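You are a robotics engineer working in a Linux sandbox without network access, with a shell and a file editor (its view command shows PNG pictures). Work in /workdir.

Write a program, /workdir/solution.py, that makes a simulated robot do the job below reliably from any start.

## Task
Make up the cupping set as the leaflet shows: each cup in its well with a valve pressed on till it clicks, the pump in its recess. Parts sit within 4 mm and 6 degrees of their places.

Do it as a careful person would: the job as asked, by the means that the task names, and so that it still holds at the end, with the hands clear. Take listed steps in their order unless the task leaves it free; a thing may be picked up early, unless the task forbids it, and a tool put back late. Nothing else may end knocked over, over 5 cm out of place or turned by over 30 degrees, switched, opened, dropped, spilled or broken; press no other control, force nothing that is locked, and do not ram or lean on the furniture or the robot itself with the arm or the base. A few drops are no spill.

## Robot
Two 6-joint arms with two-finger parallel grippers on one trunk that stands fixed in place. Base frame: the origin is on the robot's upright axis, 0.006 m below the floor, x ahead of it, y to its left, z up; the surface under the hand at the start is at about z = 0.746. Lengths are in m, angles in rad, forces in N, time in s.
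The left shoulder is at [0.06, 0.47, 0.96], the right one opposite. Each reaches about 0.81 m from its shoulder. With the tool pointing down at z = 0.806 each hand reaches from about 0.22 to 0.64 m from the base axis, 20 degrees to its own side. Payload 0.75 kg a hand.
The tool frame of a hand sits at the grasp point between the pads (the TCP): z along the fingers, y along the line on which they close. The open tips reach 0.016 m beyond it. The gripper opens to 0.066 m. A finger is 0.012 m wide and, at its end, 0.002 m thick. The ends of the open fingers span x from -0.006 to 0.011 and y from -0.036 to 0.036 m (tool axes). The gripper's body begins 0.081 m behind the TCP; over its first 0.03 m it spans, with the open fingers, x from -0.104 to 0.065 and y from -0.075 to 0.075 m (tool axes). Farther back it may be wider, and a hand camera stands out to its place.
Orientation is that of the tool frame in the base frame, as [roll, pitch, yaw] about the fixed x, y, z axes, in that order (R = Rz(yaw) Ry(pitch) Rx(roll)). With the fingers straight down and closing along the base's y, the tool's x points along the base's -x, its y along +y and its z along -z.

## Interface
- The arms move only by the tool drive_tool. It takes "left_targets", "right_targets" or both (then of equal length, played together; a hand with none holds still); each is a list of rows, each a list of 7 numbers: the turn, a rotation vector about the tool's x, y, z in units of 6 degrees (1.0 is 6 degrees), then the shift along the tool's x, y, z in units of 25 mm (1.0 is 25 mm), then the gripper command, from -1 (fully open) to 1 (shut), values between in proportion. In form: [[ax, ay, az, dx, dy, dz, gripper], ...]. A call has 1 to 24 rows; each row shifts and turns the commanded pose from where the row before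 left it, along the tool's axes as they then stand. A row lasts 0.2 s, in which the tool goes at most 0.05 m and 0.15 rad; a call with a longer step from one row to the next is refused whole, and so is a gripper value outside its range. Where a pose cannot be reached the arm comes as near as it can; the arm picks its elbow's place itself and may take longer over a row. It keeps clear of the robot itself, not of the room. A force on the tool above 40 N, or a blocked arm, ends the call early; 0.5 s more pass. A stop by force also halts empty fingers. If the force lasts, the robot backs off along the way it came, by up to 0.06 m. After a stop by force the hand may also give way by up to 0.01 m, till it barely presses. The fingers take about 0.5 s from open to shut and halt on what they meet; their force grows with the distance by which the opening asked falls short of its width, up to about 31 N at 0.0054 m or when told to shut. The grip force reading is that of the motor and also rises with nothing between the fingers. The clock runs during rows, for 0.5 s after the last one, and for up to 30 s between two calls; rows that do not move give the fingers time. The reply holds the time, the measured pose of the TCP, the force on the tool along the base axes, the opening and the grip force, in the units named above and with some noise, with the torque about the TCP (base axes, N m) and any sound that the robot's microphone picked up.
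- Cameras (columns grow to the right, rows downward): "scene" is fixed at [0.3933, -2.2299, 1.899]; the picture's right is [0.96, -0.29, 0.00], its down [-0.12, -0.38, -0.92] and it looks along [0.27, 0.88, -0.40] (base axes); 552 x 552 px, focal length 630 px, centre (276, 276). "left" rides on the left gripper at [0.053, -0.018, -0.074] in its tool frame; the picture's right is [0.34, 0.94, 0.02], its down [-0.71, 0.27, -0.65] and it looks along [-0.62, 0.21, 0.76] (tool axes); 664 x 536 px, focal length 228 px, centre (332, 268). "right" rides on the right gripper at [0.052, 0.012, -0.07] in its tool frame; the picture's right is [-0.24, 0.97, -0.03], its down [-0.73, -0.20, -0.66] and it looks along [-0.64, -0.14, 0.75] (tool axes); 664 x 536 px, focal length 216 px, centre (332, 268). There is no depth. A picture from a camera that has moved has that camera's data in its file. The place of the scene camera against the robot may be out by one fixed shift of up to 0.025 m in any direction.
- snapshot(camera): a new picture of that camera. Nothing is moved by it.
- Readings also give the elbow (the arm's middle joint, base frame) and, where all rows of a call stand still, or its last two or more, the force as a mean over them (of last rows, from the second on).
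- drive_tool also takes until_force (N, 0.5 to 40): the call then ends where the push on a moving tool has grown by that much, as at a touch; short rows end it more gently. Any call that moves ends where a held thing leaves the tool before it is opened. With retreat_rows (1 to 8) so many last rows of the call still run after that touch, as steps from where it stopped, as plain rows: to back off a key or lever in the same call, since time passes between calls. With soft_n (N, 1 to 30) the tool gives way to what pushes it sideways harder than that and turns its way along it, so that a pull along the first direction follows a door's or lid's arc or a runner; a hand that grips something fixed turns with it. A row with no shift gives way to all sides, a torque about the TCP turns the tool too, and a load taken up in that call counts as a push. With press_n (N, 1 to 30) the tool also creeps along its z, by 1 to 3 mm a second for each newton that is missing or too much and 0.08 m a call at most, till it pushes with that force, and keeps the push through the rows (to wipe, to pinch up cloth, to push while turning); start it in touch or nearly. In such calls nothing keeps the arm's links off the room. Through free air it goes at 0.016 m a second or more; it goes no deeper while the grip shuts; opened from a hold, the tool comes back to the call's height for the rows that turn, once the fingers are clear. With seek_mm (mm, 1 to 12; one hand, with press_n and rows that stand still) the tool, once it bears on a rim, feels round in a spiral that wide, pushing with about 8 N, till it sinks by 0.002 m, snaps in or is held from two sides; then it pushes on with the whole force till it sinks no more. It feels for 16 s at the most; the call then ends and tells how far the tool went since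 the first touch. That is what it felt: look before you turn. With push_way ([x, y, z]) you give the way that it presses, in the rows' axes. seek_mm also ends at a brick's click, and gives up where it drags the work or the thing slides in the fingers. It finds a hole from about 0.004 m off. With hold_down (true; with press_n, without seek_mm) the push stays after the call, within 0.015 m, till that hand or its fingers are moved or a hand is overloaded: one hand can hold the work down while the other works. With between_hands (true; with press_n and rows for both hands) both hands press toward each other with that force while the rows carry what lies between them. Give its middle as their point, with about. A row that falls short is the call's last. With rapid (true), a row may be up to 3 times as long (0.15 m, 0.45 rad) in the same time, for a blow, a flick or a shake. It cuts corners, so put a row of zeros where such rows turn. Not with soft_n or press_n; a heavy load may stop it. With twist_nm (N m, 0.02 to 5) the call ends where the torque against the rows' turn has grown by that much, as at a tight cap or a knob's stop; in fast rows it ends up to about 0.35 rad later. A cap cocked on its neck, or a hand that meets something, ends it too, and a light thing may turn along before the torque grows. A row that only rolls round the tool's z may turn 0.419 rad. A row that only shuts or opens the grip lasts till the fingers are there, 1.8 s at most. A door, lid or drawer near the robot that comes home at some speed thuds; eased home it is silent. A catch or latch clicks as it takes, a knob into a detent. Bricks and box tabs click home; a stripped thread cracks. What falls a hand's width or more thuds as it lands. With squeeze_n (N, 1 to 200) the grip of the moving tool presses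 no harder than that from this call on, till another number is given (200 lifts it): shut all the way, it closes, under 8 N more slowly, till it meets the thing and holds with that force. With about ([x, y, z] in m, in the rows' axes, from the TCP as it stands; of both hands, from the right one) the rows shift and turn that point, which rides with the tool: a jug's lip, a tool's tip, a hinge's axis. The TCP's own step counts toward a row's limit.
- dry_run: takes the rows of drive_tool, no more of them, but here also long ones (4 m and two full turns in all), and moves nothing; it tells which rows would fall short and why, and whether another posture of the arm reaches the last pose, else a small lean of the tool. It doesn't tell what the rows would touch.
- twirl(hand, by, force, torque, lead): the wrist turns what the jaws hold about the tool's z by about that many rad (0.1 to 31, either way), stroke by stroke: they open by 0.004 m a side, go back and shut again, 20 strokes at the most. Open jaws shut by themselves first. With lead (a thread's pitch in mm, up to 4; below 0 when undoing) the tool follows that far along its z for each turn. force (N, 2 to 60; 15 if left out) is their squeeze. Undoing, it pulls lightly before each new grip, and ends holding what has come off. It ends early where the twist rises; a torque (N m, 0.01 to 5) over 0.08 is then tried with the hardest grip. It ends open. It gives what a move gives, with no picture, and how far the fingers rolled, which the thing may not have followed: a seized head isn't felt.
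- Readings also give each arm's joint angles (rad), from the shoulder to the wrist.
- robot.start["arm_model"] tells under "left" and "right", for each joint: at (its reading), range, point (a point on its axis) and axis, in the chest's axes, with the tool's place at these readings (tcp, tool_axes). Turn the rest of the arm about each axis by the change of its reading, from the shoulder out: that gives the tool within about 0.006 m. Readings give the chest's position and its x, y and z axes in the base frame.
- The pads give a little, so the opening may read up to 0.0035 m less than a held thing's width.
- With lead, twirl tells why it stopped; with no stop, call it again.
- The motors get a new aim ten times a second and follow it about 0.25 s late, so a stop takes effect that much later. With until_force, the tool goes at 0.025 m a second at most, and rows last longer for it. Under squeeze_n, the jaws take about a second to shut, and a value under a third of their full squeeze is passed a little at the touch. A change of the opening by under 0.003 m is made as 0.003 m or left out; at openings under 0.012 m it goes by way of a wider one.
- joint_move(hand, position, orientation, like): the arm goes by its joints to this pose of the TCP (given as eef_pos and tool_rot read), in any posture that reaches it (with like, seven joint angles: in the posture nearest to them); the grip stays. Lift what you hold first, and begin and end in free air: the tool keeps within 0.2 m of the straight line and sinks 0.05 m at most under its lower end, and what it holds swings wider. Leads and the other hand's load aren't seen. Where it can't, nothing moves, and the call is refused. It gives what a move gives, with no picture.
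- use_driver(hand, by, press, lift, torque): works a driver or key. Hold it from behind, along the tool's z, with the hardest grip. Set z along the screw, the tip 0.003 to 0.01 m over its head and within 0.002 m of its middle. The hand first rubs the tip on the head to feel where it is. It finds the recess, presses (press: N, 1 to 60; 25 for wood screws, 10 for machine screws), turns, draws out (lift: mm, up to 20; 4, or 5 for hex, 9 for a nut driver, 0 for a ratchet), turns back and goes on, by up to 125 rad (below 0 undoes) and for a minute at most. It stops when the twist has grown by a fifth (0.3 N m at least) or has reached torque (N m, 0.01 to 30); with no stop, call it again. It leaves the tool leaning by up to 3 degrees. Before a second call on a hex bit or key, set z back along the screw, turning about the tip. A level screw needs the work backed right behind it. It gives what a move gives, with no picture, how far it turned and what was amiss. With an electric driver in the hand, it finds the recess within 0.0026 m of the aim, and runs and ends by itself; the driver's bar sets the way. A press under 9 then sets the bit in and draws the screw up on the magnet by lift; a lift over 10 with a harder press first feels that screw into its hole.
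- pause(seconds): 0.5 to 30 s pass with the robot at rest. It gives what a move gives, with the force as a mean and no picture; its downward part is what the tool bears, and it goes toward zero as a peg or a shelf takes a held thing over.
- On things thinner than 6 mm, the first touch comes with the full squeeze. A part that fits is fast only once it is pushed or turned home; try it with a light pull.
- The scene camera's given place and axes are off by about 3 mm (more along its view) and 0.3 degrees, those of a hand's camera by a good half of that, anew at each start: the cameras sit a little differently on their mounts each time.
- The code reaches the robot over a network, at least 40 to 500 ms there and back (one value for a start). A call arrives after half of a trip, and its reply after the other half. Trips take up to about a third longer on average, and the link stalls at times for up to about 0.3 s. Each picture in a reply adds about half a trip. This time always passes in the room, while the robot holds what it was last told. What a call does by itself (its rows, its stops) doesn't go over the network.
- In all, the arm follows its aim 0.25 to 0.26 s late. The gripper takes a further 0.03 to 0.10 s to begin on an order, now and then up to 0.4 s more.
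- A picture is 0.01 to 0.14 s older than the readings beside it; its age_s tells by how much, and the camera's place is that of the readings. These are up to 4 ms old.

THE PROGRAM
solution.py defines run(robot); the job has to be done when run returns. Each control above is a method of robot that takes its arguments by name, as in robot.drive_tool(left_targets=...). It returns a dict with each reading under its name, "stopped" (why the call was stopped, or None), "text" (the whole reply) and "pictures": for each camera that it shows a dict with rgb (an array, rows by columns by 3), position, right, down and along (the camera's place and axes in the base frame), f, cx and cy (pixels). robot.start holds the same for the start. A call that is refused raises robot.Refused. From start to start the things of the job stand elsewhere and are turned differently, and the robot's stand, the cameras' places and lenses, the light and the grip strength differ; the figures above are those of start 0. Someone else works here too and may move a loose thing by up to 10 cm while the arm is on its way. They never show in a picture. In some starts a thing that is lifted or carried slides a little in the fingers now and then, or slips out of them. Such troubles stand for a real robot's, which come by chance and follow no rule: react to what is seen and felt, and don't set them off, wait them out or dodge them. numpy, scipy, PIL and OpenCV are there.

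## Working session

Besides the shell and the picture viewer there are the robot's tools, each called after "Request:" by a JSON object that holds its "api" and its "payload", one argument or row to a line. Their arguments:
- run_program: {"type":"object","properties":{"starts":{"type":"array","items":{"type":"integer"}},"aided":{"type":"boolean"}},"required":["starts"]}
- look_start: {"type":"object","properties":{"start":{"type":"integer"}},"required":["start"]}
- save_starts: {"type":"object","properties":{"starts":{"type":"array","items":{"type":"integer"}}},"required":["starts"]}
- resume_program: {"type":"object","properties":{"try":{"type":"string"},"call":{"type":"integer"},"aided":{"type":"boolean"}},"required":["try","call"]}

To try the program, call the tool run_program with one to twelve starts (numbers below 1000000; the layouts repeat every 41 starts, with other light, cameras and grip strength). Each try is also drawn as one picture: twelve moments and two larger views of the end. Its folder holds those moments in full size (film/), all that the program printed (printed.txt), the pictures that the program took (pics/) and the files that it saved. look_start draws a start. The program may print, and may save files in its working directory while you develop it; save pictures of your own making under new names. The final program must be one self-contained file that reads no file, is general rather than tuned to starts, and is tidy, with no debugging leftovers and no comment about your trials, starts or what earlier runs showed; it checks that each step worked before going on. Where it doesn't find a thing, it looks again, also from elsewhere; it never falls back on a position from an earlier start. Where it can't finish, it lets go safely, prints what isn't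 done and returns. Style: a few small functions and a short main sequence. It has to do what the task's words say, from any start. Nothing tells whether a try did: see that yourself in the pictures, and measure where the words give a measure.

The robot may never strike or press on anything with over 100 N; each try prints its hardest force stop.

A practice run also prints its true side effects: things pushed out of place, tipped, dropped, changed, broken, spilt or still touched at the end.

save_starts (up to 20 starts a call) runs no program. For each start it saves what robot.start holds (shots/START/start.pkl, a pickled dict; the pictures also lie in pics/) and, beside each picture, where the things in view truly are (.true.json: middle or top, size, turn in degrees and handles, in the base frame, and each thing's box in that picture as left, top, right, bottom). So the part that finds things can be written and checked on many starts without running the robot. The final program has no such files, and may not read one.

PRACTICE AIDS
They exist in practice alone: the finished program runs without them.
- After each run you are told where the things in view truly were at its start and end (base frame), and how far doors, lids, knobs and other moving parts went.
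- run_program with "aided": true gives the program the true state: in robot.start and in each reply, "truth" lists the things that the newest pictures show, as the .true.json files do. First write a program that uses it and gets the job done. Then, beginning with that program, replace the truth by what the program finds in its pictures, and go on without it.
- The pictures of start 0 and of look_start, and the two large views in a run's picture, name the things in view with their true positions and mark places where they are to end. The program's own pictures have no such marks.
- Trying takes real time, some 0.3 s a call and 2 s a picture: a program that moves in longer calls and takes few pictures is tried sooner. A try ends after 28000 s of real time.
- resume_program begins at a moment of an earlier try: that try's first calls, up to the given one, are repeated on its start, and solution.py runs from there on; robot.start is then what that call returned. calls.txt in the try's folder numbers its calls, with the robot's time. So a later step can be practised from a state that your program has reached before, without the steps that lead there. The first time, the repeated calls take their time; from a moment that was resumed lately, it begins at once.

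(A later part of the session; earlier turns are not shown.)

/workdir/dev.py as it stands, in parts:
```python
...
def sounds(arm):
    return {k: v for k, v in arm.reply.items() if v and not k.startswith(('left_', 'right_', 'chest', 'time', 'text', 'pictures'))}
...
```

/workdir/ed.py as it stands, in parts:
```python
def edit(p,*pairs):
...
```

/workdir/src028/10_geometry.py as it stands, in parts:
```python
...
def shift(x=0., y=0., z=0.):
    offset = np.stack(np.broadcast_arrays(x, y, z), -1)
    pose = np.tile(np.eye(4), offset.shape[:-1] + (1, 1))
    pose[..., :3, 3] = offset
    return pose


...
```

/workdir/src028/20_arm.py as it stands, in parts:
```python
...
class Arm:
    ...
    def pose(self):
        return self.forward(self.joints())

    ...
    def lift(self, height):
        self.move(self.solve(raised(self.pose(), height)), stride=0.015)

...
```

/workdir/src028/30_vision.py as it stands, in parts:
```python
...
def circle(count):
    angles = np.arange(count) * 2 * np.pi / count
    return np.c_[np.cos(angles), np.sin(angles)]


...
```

```bash
cd /workdir && bash n.sh 028_start230 335 392 | grep -E "above|lowered|sinks" | cut -c1-160; cat src/20_arm.py
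```

```text
[340] above [ 0.7 0.4 12.7] [0.72, 1.1, 0.75, -0.01, 0.44, 0.03]
[341] sinks 7.2 1.9
[342] sinks 8.4 1.9
[342] lowered False [1.8 1.6 8.4] [-2.1 -1.7 1.9]
[347] above [-0.2 0.4 10.9] [0.72, 1.11, 0.74, -0.01, 0.44, 0.02]
[348] sinks 7.9 1.6
[349] sinks 8.0 3.9
[349] lowered False [2.4 0.6 8. ] [-0.9 -0.1 3.9]
[354] above [ 0.1 0.2 11.8] [0.72, 1.1, 0.75, -0.01, 0.43, 0.01]
[355] sinks 9.6 1.3
[355] lowered False [1.5 1.2 9.6] [-3.2 -3.6 1.3]
[361] above [ 0. -0.6 10.6] [0.72, 1.11, 0.74, -0.02, 0.43, 0.02]
[362] sinks 8.0 4.9
[363] sinks 8.5 4.3
[363] lowered False [1.2 0.8 8.5] [-4.6 -4. 4.3]
[367] above [-0.7 -0.3 10.9] [0.72, 1.1, 0.75, -0.01, 0.44, 0.02]
[368] sinks 9.1 5.0
[368] lowered False [0.6 1.8 9.1] [-1.1 0. 5. ]
[374] above [ 0.6 -0.3 12.9] [0.72, 1.1, 0.74, -0.0, 0.44, -0.0]
[375] sinks 8.0 3.2
[376] sinks 9.2 2.7
[376] lowered False [2.8 1.3 9.2] [-5. -3.8 2.7]
[385] above [ 0. 0.5 12.4] [0.72, 1.12, 0.72, -0.02, 0.45, 0.03]
[386] sinks 9.6 4.7
[386] lowered False [0.6 1.8 9.6] [0.6 0.2 4.7]
[390] above [-0.9 -0. 10.6] [0.72, 1.09, 0.77, -0.02, 0.41, 0.02]
[391] sinks 7.7 2.9
[392] sinks 1.8 1.7
[392] lowered True [0.7 0.7 1.8] [-0.5 -1. 1.7]
# ---------------------------------------------------------------- the arms

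ELBOW_SET, UPPER_ARM, FOREARM, HAND = 0.0596, 0.3, 0.3, 0.1998
FULL_OPENING = 0.066
JOINTS = [0, 1, 3, 4, 5, 6]
PARKED = np.array([0, -0.3, 1.9, 0, 1.45, 0])
JITTER = np.array([1.3, 1.5, 2.2, 6, 4, 6]) / 1000      # how far each joint scatters about its aim
STIFFNESS = np.array([400, 420, 420, 100, 135, 50.])    # N m per rad
# Friction leaves a joint about this far from its command after it has turned down (first row) or up its range.
LAG = np.array([[3, 45, 13, 3, 5, 3], [-3, 5, -2, -3, -3, -3]]) / 1000


class Arm:
    """One arm, steered by its true joint angles: the readings plus the calibrated error."""

    def __init__(self, robot, side, sounds):
        model = robot.start['arm_model'][side]
        self.robot, self.side, self.reply = robot, side, robot.start
        self.base = shift(*np.round(np.add(robot.start['chest position'], model['point'][1]), 3))
        self.sign = np.array([-1, 1, 1, -1, 1, -1] if side == 'left' else [1] * 6)
        self.low, self.high = np.array(model['range'])[JOINTS].T
        self.given_mount = inverse(self.given_pose()) @ camera_pose(robot.start['pictures'][side])
        self.error, self.mount = np.zeros(6), self.given_mount
        self.command, self.opening = self.reading(), FULL_OPENING
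        self.lag, self.sounds = LAG.copy(), sounds
        self.part, self.hold = None, None    # what it holds, and that part's pose in the tool
        self.span, self.taken_at = 0., None    # the opening on that part, and the tool's pose when it was taken

    def sensed(self, name):
        return np.array(self.reply[f'{self.side}_{name}'])

    def clicked(self):
        return any('snap' in sound or 'click' in sound for sound in self.sounds)

    def bears_down(self):
        return self.sensed('force')[2] > 12

    def reading(self):
        return self.sign * self.sensed('joint angles')[JOINTS]

    def given_pose(self):
        return frame(self.sensed('eef_pos'), Rotation.from_euler('xyz', self.sensed('tool_rot')).as_matrix())

    def joints(self):
        """The true joint angles, sharpened by the tool's pose, which is read more finely."""
        rough = self.reading()
        return self.solve(self.given_pose(), rough, rounds=1) + self.error

    def pose(self):
        return self.forward(self.joints())

    def elbow(self, q):
        return self.base @ turn('z', q[..., 0]) @ turn('y', q[..., 1]) @ shift(ELBOW_SET, 0, UPPER_ARM)

    def forward(self, q):
        return (self.elbow(q) @ turn('y', q[..., 2]) @ shift(z=FOREARM) @ turn('z', q[..., 3])
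                @ turn('y', q[..., 4]) @ turn('z', q[..., 5]) @ shift(z=HAND))

    def body(self, q):
        """Points all over the hand and the part in it."""
        load = [carry(self.hold, self.part.kind.skin)] if self.part else []
        return carry(self.forward(q), np.vstack([hand_points(max(self.opening, self.sensed('opening')))] + load))

    def postures(self, poses):
        """Joint angles for many tool poses, and how awkward each is (infinite if out of reach)."""
        wrist = (inverse(self.base) @ poses @ shift(z=-HAND))[..., :3, 3]
        reach, upper = length(wrist), np.hypot(ELBOW_SET, UPPER_ARM)
        bend = np.arccos(np.clip((reach ** 2 - upper ** 2 - FOREARM ** 2) / (2 * upper * FOREARM), -1, 1))
        crook = np.arctan2(ELBOW_SET, UPPER_ARM)
        swing = np.arctan2(wrist[..., 1], wrist[..., 0])
        lean = (np.arccos(wrist[..., 2] / reach) - crook
                - np.arctan2(FOREARM * np.sin(bend), upper + FOREARM * np.cos(bend)))
        rest = turn('y', -lean - bend - crook) @ turn('z', -swing) @ poses
        twist = np.arctan(rest[..., 1, 2] / (rest[..., 0, 2] + 1e-12))
        rest = turn('z', -twist) @ rest
        pitch, roll = np.arctan2(rest[..., 0, 2], rest[..., 2, 2]), np.arctan2(rest[..., 1, 0], rest[..., 1, 1])
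        q = np.stack([swing, lean, bend + crook, twist, pitch, roll], -1)
        spare = np.minimum(q - self.error - self.low, self.high - q + self.error).min(-1)
        kink = abs(pitch - self.error[4])    # a straight wrist makes the readings untrue
        margins = np.maximum(0, np.stack([0.6 - bend, bend - 2.2, 0.15 - spare, 0.4 - kink], -1))
        cost = twist ** 2 + 0.04 * roll ** 2 + margins @ [3, 3, 3, 6]
        return q, np.where((spare > 0.02) & (lean > -0.8) & (bend > 0.2) & (bend < 2.5) & (kink > 0.2), cost, np.inf)

    def posture(self, pose):
        return self.postures(pose)[0]

    def detours(self, start, end):
        """Postures by way of which the arm may go from one to another: on the way, raised, and drawn in."""
        share, inward, rise = grid(np.linspace(0, 1, 5), [0, 0.05, 0.1, 0.18], [0, 0.02, 0.045, 0.08, 0.13, 0.22]).T
        q = start + share[:, None] * (end - start)
        tools = self.forward(q)
        rise += np.interp(share, [0, 1], tools[[0, -1], 2, 3]) - tools[:, 2, 3]
        change = (self.posture(shift(-inward * np.cos(q[:, 0]), -inward * np.sin(q[:, 0]), rise) @ tools) - q)[:, 1:3]
        q[:, 1:3] += change
        q[:, 4] -= change.sum(1) * np.cos(q[:, 3])
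        folded = [np.r_[ends[0], PARKED[1:5], ends[5]] for ends in (start, end)]
        return np.vstack([q[np.isfinite(self.postures(self.forward(q))[1])], folded])

    def solve(self, goal, q=None, hold=np.eye(4), any_spin=False, rounds=12):
        """The nearest joint angles that bring a frame held in the tool to the goal."""
        q = self.joints() if q is None else q
        weights = np.array([1, 1, 1, 0.1, 0.1, 0 if any_spin else 0.1])
        damping = np.diag([1, 1, 1, 400 if any_spin else 10, 1, 1]) * 1e-5
        for _ in range(rounds):
            error, jacobian = slope(lambda at: weights * difference(goal, self.forward(at) @ hold), q)
            step = np.linalg.solve(jacobian.T @ jacobian + damping, jacobian.T @ error)
            q = q - step / max(1, abs(step).max() / 0.15)
        return q

    def rows(self, start, end, stride, ease=()):
        """Rows for drive_tool that lead from one joint command to another; ease splits the last of them."""
        for count in itertools.count(1 + int(abs(end - start).max() / 0.15)):
            shares = np.r_[np.arange(count), count - np.array(ease), count] / count
            poses = self.forward(start + shares[:, None] * (end - start))
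            steps = np.array([difference(a, b) for a, b in zip(poses, poses[1:])])
            if length(steps[:, :3]).max() < stride and length(steps[:, 3:]).max() < 0.14:
                return np.c_[steps[:, 3:] / np.radians(6), steps[:, :3] / 0.025].tolist()

    def call(self, control, **arguments):
        try:
            self.reply = control(**arguments)
        except self.robot.Refused as refusal:
            raise Setback(str(refusal)) from None
        self.sounds.append(self.reply.get('heard') or '')
        stopped, stalled = self.reply['stopped'] or '', 'out of reach' in self.reply['text']
        if 'left the tool' in stopped:
            self.open_to(self.opening)    # gives the fingers time to close
        self.check_hold()
        if stopped or stalled:
            self.command = self.reading()
            raise Setback(stopped) if stopped else Stall(f'the {self.side} arm stalled')

    def check_hold(self):
        """If the part is gone from the fingers, note where it fell."""
        if self.part and self.sensed('opening') < 0.5 * self.span:
            lost, self.part, self.command = self.part, None, self.reading()
            lost.last_seen[:2] = self.pose()[:2, 3]
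            self.open_to(self.span)
            raise Setback(f'the {lost.kind.name} slipped out of the fingers')

    def drive(self, rows, **options):
        grip = float(np.clip(1 - 2 * self.opening / FULL_OPENING, -1, 1))
        for at in range(0, len(rows), 24):
            targets = [row + [grip] for row in rows[at:at + 24]]
            self.call(self.robot.drive_tool, **{f'{self.side}_targets': targets}, **options)

    def move(self, goal, stride=0.035, free=True):
        """Go to joint angles, each joint commanded beyond its aim by what its friction holds it back.

        A move through free air also teaches how much that is.
        """
        here = self.joints()
        moving, rising = abs(goal - here) > 0.5 * JITTER, (goal > here).astype(int)
        lead = -self.error - self.lag[rising, range(6)]
        taut, end = (np.clip(np.where(moving, q + lead, self.command), self.low + 0.003, self.high - 0.003)
                     for q in (here, goal))
        self.drive(self.rows(self.command, taut, 0.045) + self.rows(taut, end, stride, (0.45, 0.15)) + [[0] * 6])
        self.command, surprise = end, free * moving * (self.joints() - goal)
        if abs(goal[4]) < 0.5:
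            surprise[[3, 5]] = (surprise[3] + surprise[5]) / 2
        if abs(surprise).max() > 0.08:
            raise Setback(f'the {self.side} arm fell short of its aim')
        if not self.bears_down():
            self.lag[rising, range(6)] += 0.9 * surprise - 0.65 * np.clip(surprise, -1.5 * JITTER, 1.5 * JITTER)
            self.lag = np.clip(self.lag, LAG - 0.03, LAG + 0.03)

    def place(self, goal, hold=np.eye(4), any_spin=False, tries=2, stride=0.01, free=True):
        """Bring a frame held in the tool to the goal, correcting by the readings; gives what it is still off."""
        for _ in range(tries):
            self.move(self.solve(goal, hold=hold, any_spin=any_spin), stride=stride, free=free)
            off = (self.pose() @ hold - goal)[:3, 3]
            if length(off * [1, 1, 0.5]) < 0.0012 or self.bears_down():
                break
        return off

    def lift(self, height):
        self.move(self.solve(raised(self.pose(), height)), stride=0.015)

    def push(self, force):
        """Add to the push of the tool (N, base axes) by loading each joint with its share."""
        _, jacobian = slope(lambda q: carry(self.forward(q), FINGERTIP - 0.005 * UP), self.joints())
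        start, self.command = self.command, self.command + jacobian.T @ force / STIFFNESS
        self.drive(self.rows(start, self.command, 0.01))

    def ease_off(self):
        if self.bears_down():
            self.push((self.sensed('force')[2] - 5) * UP)

    def open_to(self, opening, **options):
        self.opening = opening
        self.drive([[0] * 6] * 3, **options)

    def jump(self, q):
        """Go to joint readings by an absolute move, after which the commanded pose is known."""
        pose = self.forward(q)
        self.call(self.robot.joint_move, hand=self.side, position=pose[:3, 3].tolist(),
                  orientation=Rotation.from_matrix(pose[:3, :3]).as_euler('xyz').tolist(),
                  like=np.insert(self.sign * q, 2, 0).tolist())
        self.command = q

    def look(self):
        reply = self.robot.snapshot(camera=self.side)
        self.sounds.append(reply.get('heard') or '')
        return View(self, reply['pictures'][self.side])


# A finger's cross-sections in the tool frame: z, least and greatest x, inner and outer y beyond half the opening.
FINGER = np.array([[15.5, -1, 8.5, 0, 2], [7, -4, 11, 0.5, 4], [-40, -21, 25, 4, 16], [-52, -26, 32, 5, 21],
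                   [-66, -26, 32, 5, 25]]) / 1000
FINGERTIP = np.array([0.0037, 0, 0.0155])


def finger_points(opening, heights):
    """The corners of both fingers at these heights, as [finger, height, corner]."""
    least, most, inner, outer = (np.interp(heights, FINGER[::-1, 0], column) for column in FINGER[::-1, 1:].T)
    return np.array([[[x, side * (opening / 2 + y), heights] for x in (least, most) for y in (inner, outer)]
                     for side in (-1, 1)]).transpose(0, 3, 1, 2)


def box_points(low, high, step=0.018):
    points = grid(*(np.linspace(a, b, int((b - a) / step) + 2) for a, b in zip(low, high)))
    return points[((points == low) | (points == high)).any(1)]


HAND_BODY = np.vstack([box_points((-0.033, -0.075, -0.11), (0.033, 0.075, -0.075)),       # rail
                       box_points((-0.045, -0.04, -0.2), (0.045, 0.04, -0.12), 0.04),     # motor
                       box_points((-0.105, -0.026, -0.13), (-0.045, 0.026, -0.081)),      # bracket
                       box_points((0.04, -0.033, -0.11), (0.068, 0.033, -0.068))])        # camera


def hand_points(opening):
    heights = np.array([15.5, 10, 4, -4, -14, -26, -40, -52, -66]) / 1000
    corners = finger_points(opening, heights)
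    return np.vstack([corners.reshape(-1, 3), corners[:, :, 1::2].mean(2).reshape(-1, 3), HAND_BODY])


TRUNK = np.array([[[-1, -1, 0], [0.172, 0.61, 0.866]],        # the left half of the slab that bears the arms
                  [[-1, 0.36, 0], [0.172, 0.58, 0.895]],      # the left arm's foot
                  [[-1, 0.405, 0], [0.125, 0.535, 1.02]]])    # the left shoulder


def trunk_gaps(points):
    return np.min([box_gap(np.where([0, 1, 0], abs(points), points), *box) for box in TRUNK], 0)


def raised(tool, height, leeway=0.05):
    """A tool pose raised by some height and, within some leeway, taken as far from the trunk as the open hand needs."""
    tool = shift(z=height) @ tool
    return shift(np.clip(0.016 - trunk_gaps(carry(tool, hand_points(FULL_OPENING))).min(), 0, leeway)) @ tool
```

```bash
cd /workdir && cat > t63.py <<'E'
import re,glob,numpy as np
pairs=[];ok=[]
for f in sorted(glob.glob('runs/02[4-8]*/notes.txt')):
    prev=None;n=0
    for l in open(f):
        m=re.search(r'lowered (True|False) \[([^\]]*)\]',l)
        if 'PLAN' in l: prev=None;n=0
        if not m: continue
        v=np.array(m.group(2).split(),float)
        if prev is not None: pairs.append(np.r_[prev[:2],v[:2],m.group(1)=='True'])
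        prev=v if m.group(1)=='False' else None
        if m.group(1)=='True': ok.append(n);n=0
        else: n+=1
p=np.array(pairs);print(len(p),np.bincount(ok))
for sel,name in((p[:,4]==0,'caught again'),(p[:,4]==1,'in')):
    q=p[sel];a=q[:,:2].ravel();b=q[:,2:4].ravel()
    print(name,len(q),'slope',(a@b/(a@a)).round(2),'rms prev',a.std().round(2),'rms next',b.std().round(2))
E
python3 t63.py
```

```text
123 [387  40   9   1   3   0   0   2   0   1]
caught again 67 slope 0.77 rms prev 1.5 rms next 1.48
in 56 slope 0.15 rms prev 1.7 rms next 0.83
```

```bash
cd /workdir && cat > t63.py <<'E'
import re,glob,numpy as np,collections
P=collections.defaultdict(list);ok=collections.defaultdict(list)
for f in sorted(glob.glob('runs/02[3-8]*/notes.txt')):
    prev=None;n=0
    for l in open(f):
        m=re.search(r'lowered (True|False) \[([^\]]*)\]',l)
        if 'PLAN' in l: prev=None;n=0;k='valve' if 'valve' in l else 'pump' if 'pump' in l else 'cup'
        if not m: continue
        v=np.array(m.group(2).split(),float)
        if prev is not None: P[k].append(np.r_[prev[:2],v[:2],m.group(1)=='True'])
        prev=v if m.group(1)=='False' else None
        if m.group(1)=='True': ok[k].append(n);n=0
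        else: n+=1
for k,p in P.items():
    p=np.array(p);print(k,len(p),np.bincount(ok[k]))
    for sel,name in((p[:,4]==0,'caught again'),(p[:,4]==1,'in'),(p[:,4]<2,'all')):
        q=p[sel];a=q[:,:2].ravel();b=q[:,2:4].ravel()
        print('  ',name,len(q),'slope',(a@b/(a@a)).round(2),'rms prev',a.std().round(2),'rms next',b.std().round(2))
E
python3 t63.py; cat src/10_geometry.py
```

```text
valve 91 [203  24   7   1   4   0   0   1   0   1]
   caught again 53 slope 0.83 rms prev 1.58 rms next 1.58
   in 38 slope 0.19 rms prev 1.86 rms next 0.81
   all 91 slope 0.52 rms prev 1.71 rms next 1.38
cup 27 [215  23   2]
   caught again 2 slope 0.6 rms prev 2.89 rms next 2.09
   in 25 slope 0.04 rms prev 1.72 rms next 0.82
   all 27 slope 0.14 rms prev 1.83 rms next 0.98
pump 28 [46  4  2  0  1  0  0  1]
   caught again 20 slope 0.78 rms prev 1.24 rms next 1.32
   in 8 slope 0.23 rms prev 1.29 rms next 0.84
   all 28 slope 0.65 rms prev 1.26 rms next 1.31
"""Make up the cupping set: the cups into their wells, a valve pressed onto each, the pump into its recess.

Both hand cameras first look at the holder from several sides, which locates it and calibrates the arms' joints.
The parts are found by fitting their outlines to the pictures. Each is then carried to its place, by way of a
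free spot where one grip cannot do it, and is measured again in the fingers and once it has been let go.
"""
import collections
import contextlib
import itertools
import operator

import cv2
import numpy as np
from scipy import ndimage
from scipy.sparse.csgraph import dijkstra
from scipy.spatial import ConvexHull, KDTree
from scipy.spatial.transform import Rotation

UP = np.array([0., 0., 1.])
inverse = np.linalg.inv
first = operator.itemgetter(0)
chance = np.random.default_rng(0)


class Setback(Exception):
    """A step did not work out; the part has to be looked for and tried again."""


class Stall(Setback):
    """An arm could not follow its rows."""


TROUBLES = Setback, ValueError, IndexError, cv2.error    # the last three come of fits that have nothing to go by


# ---------------------------------------------------------------- geometry

def shift(x=0., y=0., z=0.):
    offset = np.stack(np.broadcast_arrays(x, y, z), -1)
    pose = np.tile(np.eye(4), offset.shape[:-1] + (1, 1))
    pose[..., :3, 3] = offset
    return pose


def turn(axis, angle):
    i, j = {'x': (1, 2), 'y': (2, 0), 'z': (0, 1)}[axis]
    pose = np.tile(np.eye(4), np.shape(angle) + (1, 1))
    pose[..., i, i] = pose[..., j, j] = np.cos(angle)
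    pose[..., j, i], pose[..., i, j] = np.sin(angle), -np.sin(angle)
    return pose


def frame(position, rotation):
    pose = shift(*position)
    pose[:3, :3] = rotation
    return pose


def nudge(six):
    """The pose for a shift and a rotation vector."""
    return frame(six[:3], cv2.Rodrigues(np.array(six[3:], float))[0])


def difference(start, end):
    """The shift and rotation vector that lead from one pose to another, in the first one's axes."""
    step = inverse(start) @ end
    return np.r_[step[:3, 3], Rotation.from_matrix(step[:3, :3]).as_rotvec()]


def carry(pose, points):
    """Points moved by a pose, or by each of a stack of poses."""
    offset = pose[:3, 3] if pose.ndim == 2 else pose[..., None, :3, 3]
    return np.asarray(points) @ np.swapaxes(pose[..., :3, :3], -1, -2) + offset


def length(vectors):
    return np.sqrt(np.square(vectors).sum(-1))


def unit(vectors):
    return vectors / np.maximum(length(vectors), 1e-12)[..., None]


def box_gap(points, low, high):
    beyond = np.maximum(low - points, points - high)
    return length(np.maximum(beyond, 0)) + np.minimum(beyond.max(-1), 0)


def grid(*axes):
    return np.stack(np.meshgrid(*axes, indexing='ij'), -1).reshape(-1, len(axes))


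def slope(function, at):
    """A function's value and its Jacobian."""
    value = function(at)
    return value, np.array([function(at + step) - value for step in np.eye(len(at)) * 1e-6]).T / 1e-6


def robust_fit(misfit, guess, spread, noise, rounds=3):
    """Least squares that discounts outliers; each unknown is expected within its spread of zero."""
    for _ in range(rounds):
        errors, jacobian = slope(misfit, guess)
        step = np.zeros(len(guess))
        for _ in range(4):
            weighted = jacobian.T / (noise ** 2 + (errors + jacobian @ step) ** 2)
            step = -np.linalg.solve(weighted @ jacobian + np.diag(spread ** -2.),
                                    weighted @ errors + guess / spread ** 2)
        guess = guess + step
    return guess
```

```bash
cd /workdir && grep -n "def circle" -A4 src/*.py && cat > e_.py <<'E'
from ed import edit
edit(80,
('''    bench.sounds.clear()
    for attempt in range(10):''','''    bench.sounds.clear()
    drift = np.zeros(3)    # how far a valve has strayed sideways on its way down
    for attempt in range(10):'''),
('''        aim = shift(*0.0006 * np.sqrt(attempt) * circle(8)[3 * attempt % 8]) @ aim''',
 '''        aim = shift(*0.0006 * np.sqrt(attempt) * circle(8)[3 * attempt % 8] - drift) @ aim'''),
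('''        arm.lift(seat.depth + 0.005 - (arm.pose() @ arm.hold - aim)[2, 3])
''','''        off = (arm.pose() @ arm.hold - aim)[:3, 3]
        if seat.under:
            drift[:2] = (drift[:2] + np.clip(off[:2], -0.003, 0.003)) / 2
        arm.lift(seat.depth + 0.005 - off[2])
'''))
E
python3 e_.py && python3 build.py dev && cp -r src src029 && cat src/70_find.py
```

```text
src/30_vision.py:144:def circle(count):
src/30_vision.py-145-    angles = np.arange(count) * 2 * np.pi / count
src/30_vision.py-146-    return np.c_[np.cos(angles), np.sin(angles)]
src/30_vision.py-147-
src/30_vision.py-148-
# ---------------------------------------------------------------- finding things

def spot_holder(bench):
    """Sweep the table from on high until a camera shows the holder; gives that arm."""
    for swing, arm in itertools.product((0.8, 0.25, 1.2, -0.3, 0.55, 0), bench.arms):
        arm.move(PARKED + [swing * arm.sign[0], 0.15, -0.2, 0, -0.35, 0])
        view = arm.look()
        seen_from = sight_holder(view)
        if seen_from is not None:
            bench.holder, _ = calibrate(bench.arms, [(view, seen_from)])
            return arm
        arm.move(PARKED)
    raise Setback('the holder is not in sight')


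def find_holder(bench):
    """Locate the holder and calibrate both arms on it."""
    finder = spot_holder(bench)
    for distance in (0.3, 0.26, 0.34):
        sightings = []
        for arm in (finder, bench.other(finder)):
            bench.park(bench.other(arm))
            for wish in ((0, 1, 0), (-1, 1.1, 1.4), (0, 1.5, 0), (1, 1.1, -1.4), (0.5, 0.7, 0), (-0.75, 0.7, 0)):
                view = bench.view(arm, bench.holder[:3, 3], distance, *wish)
                seen_from = sight_holder(view, bench.holder)
                if seen_from is not None:
                    sightings.append((view, seen_from))
                    bench.holder, agree = calibrate(bench.arms, sightings)
        views = {arm: [view for view, _ in sightings if view.arm is arm] for arm in bench.arms}
        dbg('holder', len(sightings), agree.sum(), bench.holder[:3, 3] * 1000, [arm.error * 1000 for arm in bench.arms])
        if min(map(len, views.values())) >= 3 and (~agree).sum() <= 1:
            for view, seen_from in sightings:
                view.pose = bench.holder @ seen_from
            for arm in bench.arms:
                bench.learn_green(views[arm])
            return
    raise Setback('the looks at the holder do not agree')


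def follow_holder(bench, arm):
    """Find the holder again with a free hand, in case it has been moved."""
    for wish in ((0, 1.1), (-0.7, 0.9), (0.7, 0.9)):
        view = bench.view(arm, bench.holder[:3, 3], 0.32, *wish)
        seen_from = sight_holder(view, bench.holder)
        if seen_from is not None:
            x, y, *_, yaw = difference(bench.holder, view.pose @ inverse(seen_from))
            bench.holder = bench.holder @ shift(x, y) @ turn('z', yaw)
            dbg('holder moved', x, y, yaw)
            bench.settle()
            return


def recognise(bench, parts, views, demand):
    """Give each of some parts of one family the pose in which the views show it as well as demanded, or None."""
    kinds, options = list(dict.fromkeys(part.kind for part in parts)), []
    for part in parts:
        part.pose = None
    spots = likely_spots(kinds[len(kinds) // 2], views, bench.table() + BOARD)
    for spot in spots[bench.part_gaps(spots) > 0][:len(parts) + len(views) + 2]:
        on_holder = (abs(carry(inverse(bench.holder), spot)) < HOLDER)[:2].all()
        options += identify(kinds, np.r_[spot[:2], bench.table() + (0.018 if on_holder else 0.006)], views)
    options += [(*best_fit(VALVE, [bench.holder @ seat.pose], views, 0.004), VALVE) for seat in VALVE_SEATS
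                if VALVE in kinds and bench.part_in(seat.under) and not bench.part_in(seat)]
    for score, pose, kind in sorted(options, key=first, reverse=True):
        waiting = [part for part in parts if part.kind is kind and part.pose is None]
        if score > demand and waiting and bench.part_gaps(carry(pose, [kind.middle * UP])) > 0.003:
            waiting[0].pose = pose
            dbg('found', kind.name, round(score, 2), pose[:3, 3] * 1000, pose[:3, 2].round(2).tolist())


def seek(bench, parts, near):
    """Look for some parts, first near a point and then wherever they have been looked for least."""
    families = [[part for part in parts if part.kind in kinds] for kinds in (CUPS, [PUMP], [VALVE])]
    places = carry(bench.holder, grid(np.arange(-0.55, 0.6, 0.1), np.arange(-0.2, 0.4, 0.09), [0]))
    targets = np.array([near] + [place for place in places if bench.reach(place) < 0.78])
    remoteness, views = length(targets - near), []
    for spread, demand in np.linspace((0.1, 0.68), (0.25, 0.55), 10):
        target = targets[remoteness.argmin()]
        remoteness += 3 * spread * np.exp(-(length(targets - target) / spread) ** 2)
        arm = bench.nearest(target)
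        bench.park(bench.other(arm))
        views += [bench.view(arm, target, 0.27, around, 1.15, -around) for around in chance.normal((-1, 1), 0.3)]
        for family in families:
            if any(part.pose is None for part in family):
                recognise(bench, family, views, demand)
        if all(part.pose is not None for part in parts):
            return


def refine(part, views, slack, guesses=(), fresh=None):
    """Update a part's pose from close views; it is lost if they, or a fresh one among them, do not show it."""
    kind, part.last_seen = part.kind, part.middle()
    score, pose = best_fit(kind, [part.pose, *guesses], views, slack)
    dbg('refine', kind.name, round(score, 2), round(match(kind, pose, views[-1:]), 2), (pose - part.pose)[:3, 3] * 1000, pose[:3, 2].round(2).tolist())
    keep('refine', kind, pose, views)
    part.pose = pose if score > 0.5 and (not fresh or match(kind, pose, [fresh]) > 0.35) else None
    if part.pose is None:
        raise Setback(f'the {kind.name} is not where it was expected')
    heading, tilt = np.arctan2(pose[1, 2], pose[0, 2]), np.arccos(pose[2, 2])
    for at_rest in (0, np.pi / 2) if kind is VALVE else (0,):
        if abs(tilt - at_rest) < (0.17 if kind is VALVE else 0.11):
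            guess = shift(*part.middle()) @ turn('z', heading) @ turn('y', at_rest) @ shift(z=-kind.middle)
            part.pose = fit(kind, guess, views, 0.002, (0.01, 0.01, 1e-4, 1e-4))


def check_size(bench, cup, views):
    """If close views show a cup to be another one of the set, the two change places."""
    def likeness(part):
        return best_fit(part.kind, [cup.pose], views, 0.005)[0] + 0.03 * (part is cup)

    other = max((part for part in bench.parts if part.kind in CUPS and not part.seat), key=likeness)
    if other is not cup:
        cup.pose, other.pose = other.pose, cup.pose
        raise Setback(f'what seemed the {cup.kind.name} is the {other.kind.name}')


def study(bench, part, arm):
    """Measure a part in two close views. A valve may have rolled and turned, so every way for it to rest is tried."""
    bench.park(bench.other(arm))
    distance = 0.15 + 0.5 * part.kind.height
    views = [bench.view(arm, part.middle(), distance, around, 1.1, -around) for around in (-1, 1)]
    for slack in (0.008, 0.005):
        spot = np.r_[part.middle()[:2], carry(part.pose, part.kind.skin)[:, 2].min()]
        refine(part, views, slack, resting_poses(VALVE, spot, 10) if part.kind is VALVE else ())
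    if part.kind in CUPS:
        check_size(bench, part, views)
    return views


def offset(kind, pose, goal):
    """How far either end of a part is from a goal at most: sideways, and up or down."""
    ends = np.outer([0, kind.height], UP)
    off = carry(pose, ends) - carry(goal, ends)
    return np.array([length(off[:, :2]).max(), abs(off[:, 2]).max()])


def register(bench, view):
    """Line a view up with the holder, and tell whether that shows well enough for it."""
    rough, view.lowest, options = view.pose, bench.holder[2, 3], []
    for reaches in ((6, 4, 3, 2), (18, 12, 8, 5, 3, 2)):
        view.pose = rough
        options.append((align(view, bench.holder, reaches, (0.001, 0.002)), view.pose))
    _, view.pose = max(*options, (0.36, rough), key=first)
    dbg('register', view.arm.side, round(max(options, key=first)[0], 2), (view.pose @ inverse(rough) @ bench.holder - bench.holder)[:3, 3] * 1000)
    return view.pose is not rough


def line_up(bench, views, free_arm):
    """Line views up with the holder and tell for each whether that worked. If it did for none, find the holder anew."""
    lined_up = [register(bench, view) for view in views]
    if not any(lined_up):
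        follow_holder(bench, free_arm)
        raise Setback('the holder is not where it was')
    return lined_up


def centre_on(cup, view):
    """Shift a view across its line of sight until it shows a cup where that is."""
    off = (cup.pose - fit(cup.kind, cup.pose, [view], 0.004, (0.004, 0.004, 1e-4, 1e-4)))[:3, 3]
    sight = unit(carry(cup.pose, COLLAR * UP) - view.pose[:3, 3])
    view.pose = shift(*off - (off @ sight) * sight) @ view.pose


def sits_in(bench, part, seat):
    """Whether a part, as last seen, is home in a seat."""
    dbg('CONFIRM', seat.name, offset(part.kind, part.pose, bench.holder @ seat.pose) * 1000)
    return (offset(part.kind, part.pose, bench.holder @ seat.pose) < [0.007, 0.0045]).all()


def confirm(bench, seat, views):
    """Check that the views show a seat's part in it. If not, it counts as loose, or a valve's cup does."""
    part, suspect = bench.part_in(seat), bench.part_in(seat.under or seat)
    part.pose, suspect.seat = bench.holder @ seat.pose, None
    on_a_rim = [shift(z=0.007) @ part.pose @ shift(z=PUMP.middle) @ turn('y', tilt) @ shift(z=-PUMP.middle)
                for tilt in (-0.085, 0.085) if seat is PUMP_SEAT]
    refine(part, views, 0.003, on_a_rim)
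    if not sits_in(bench, part, seat):
        raise Setback(f'{seat.name} is not in place')
    suspect.seat = seat.under or seat
```

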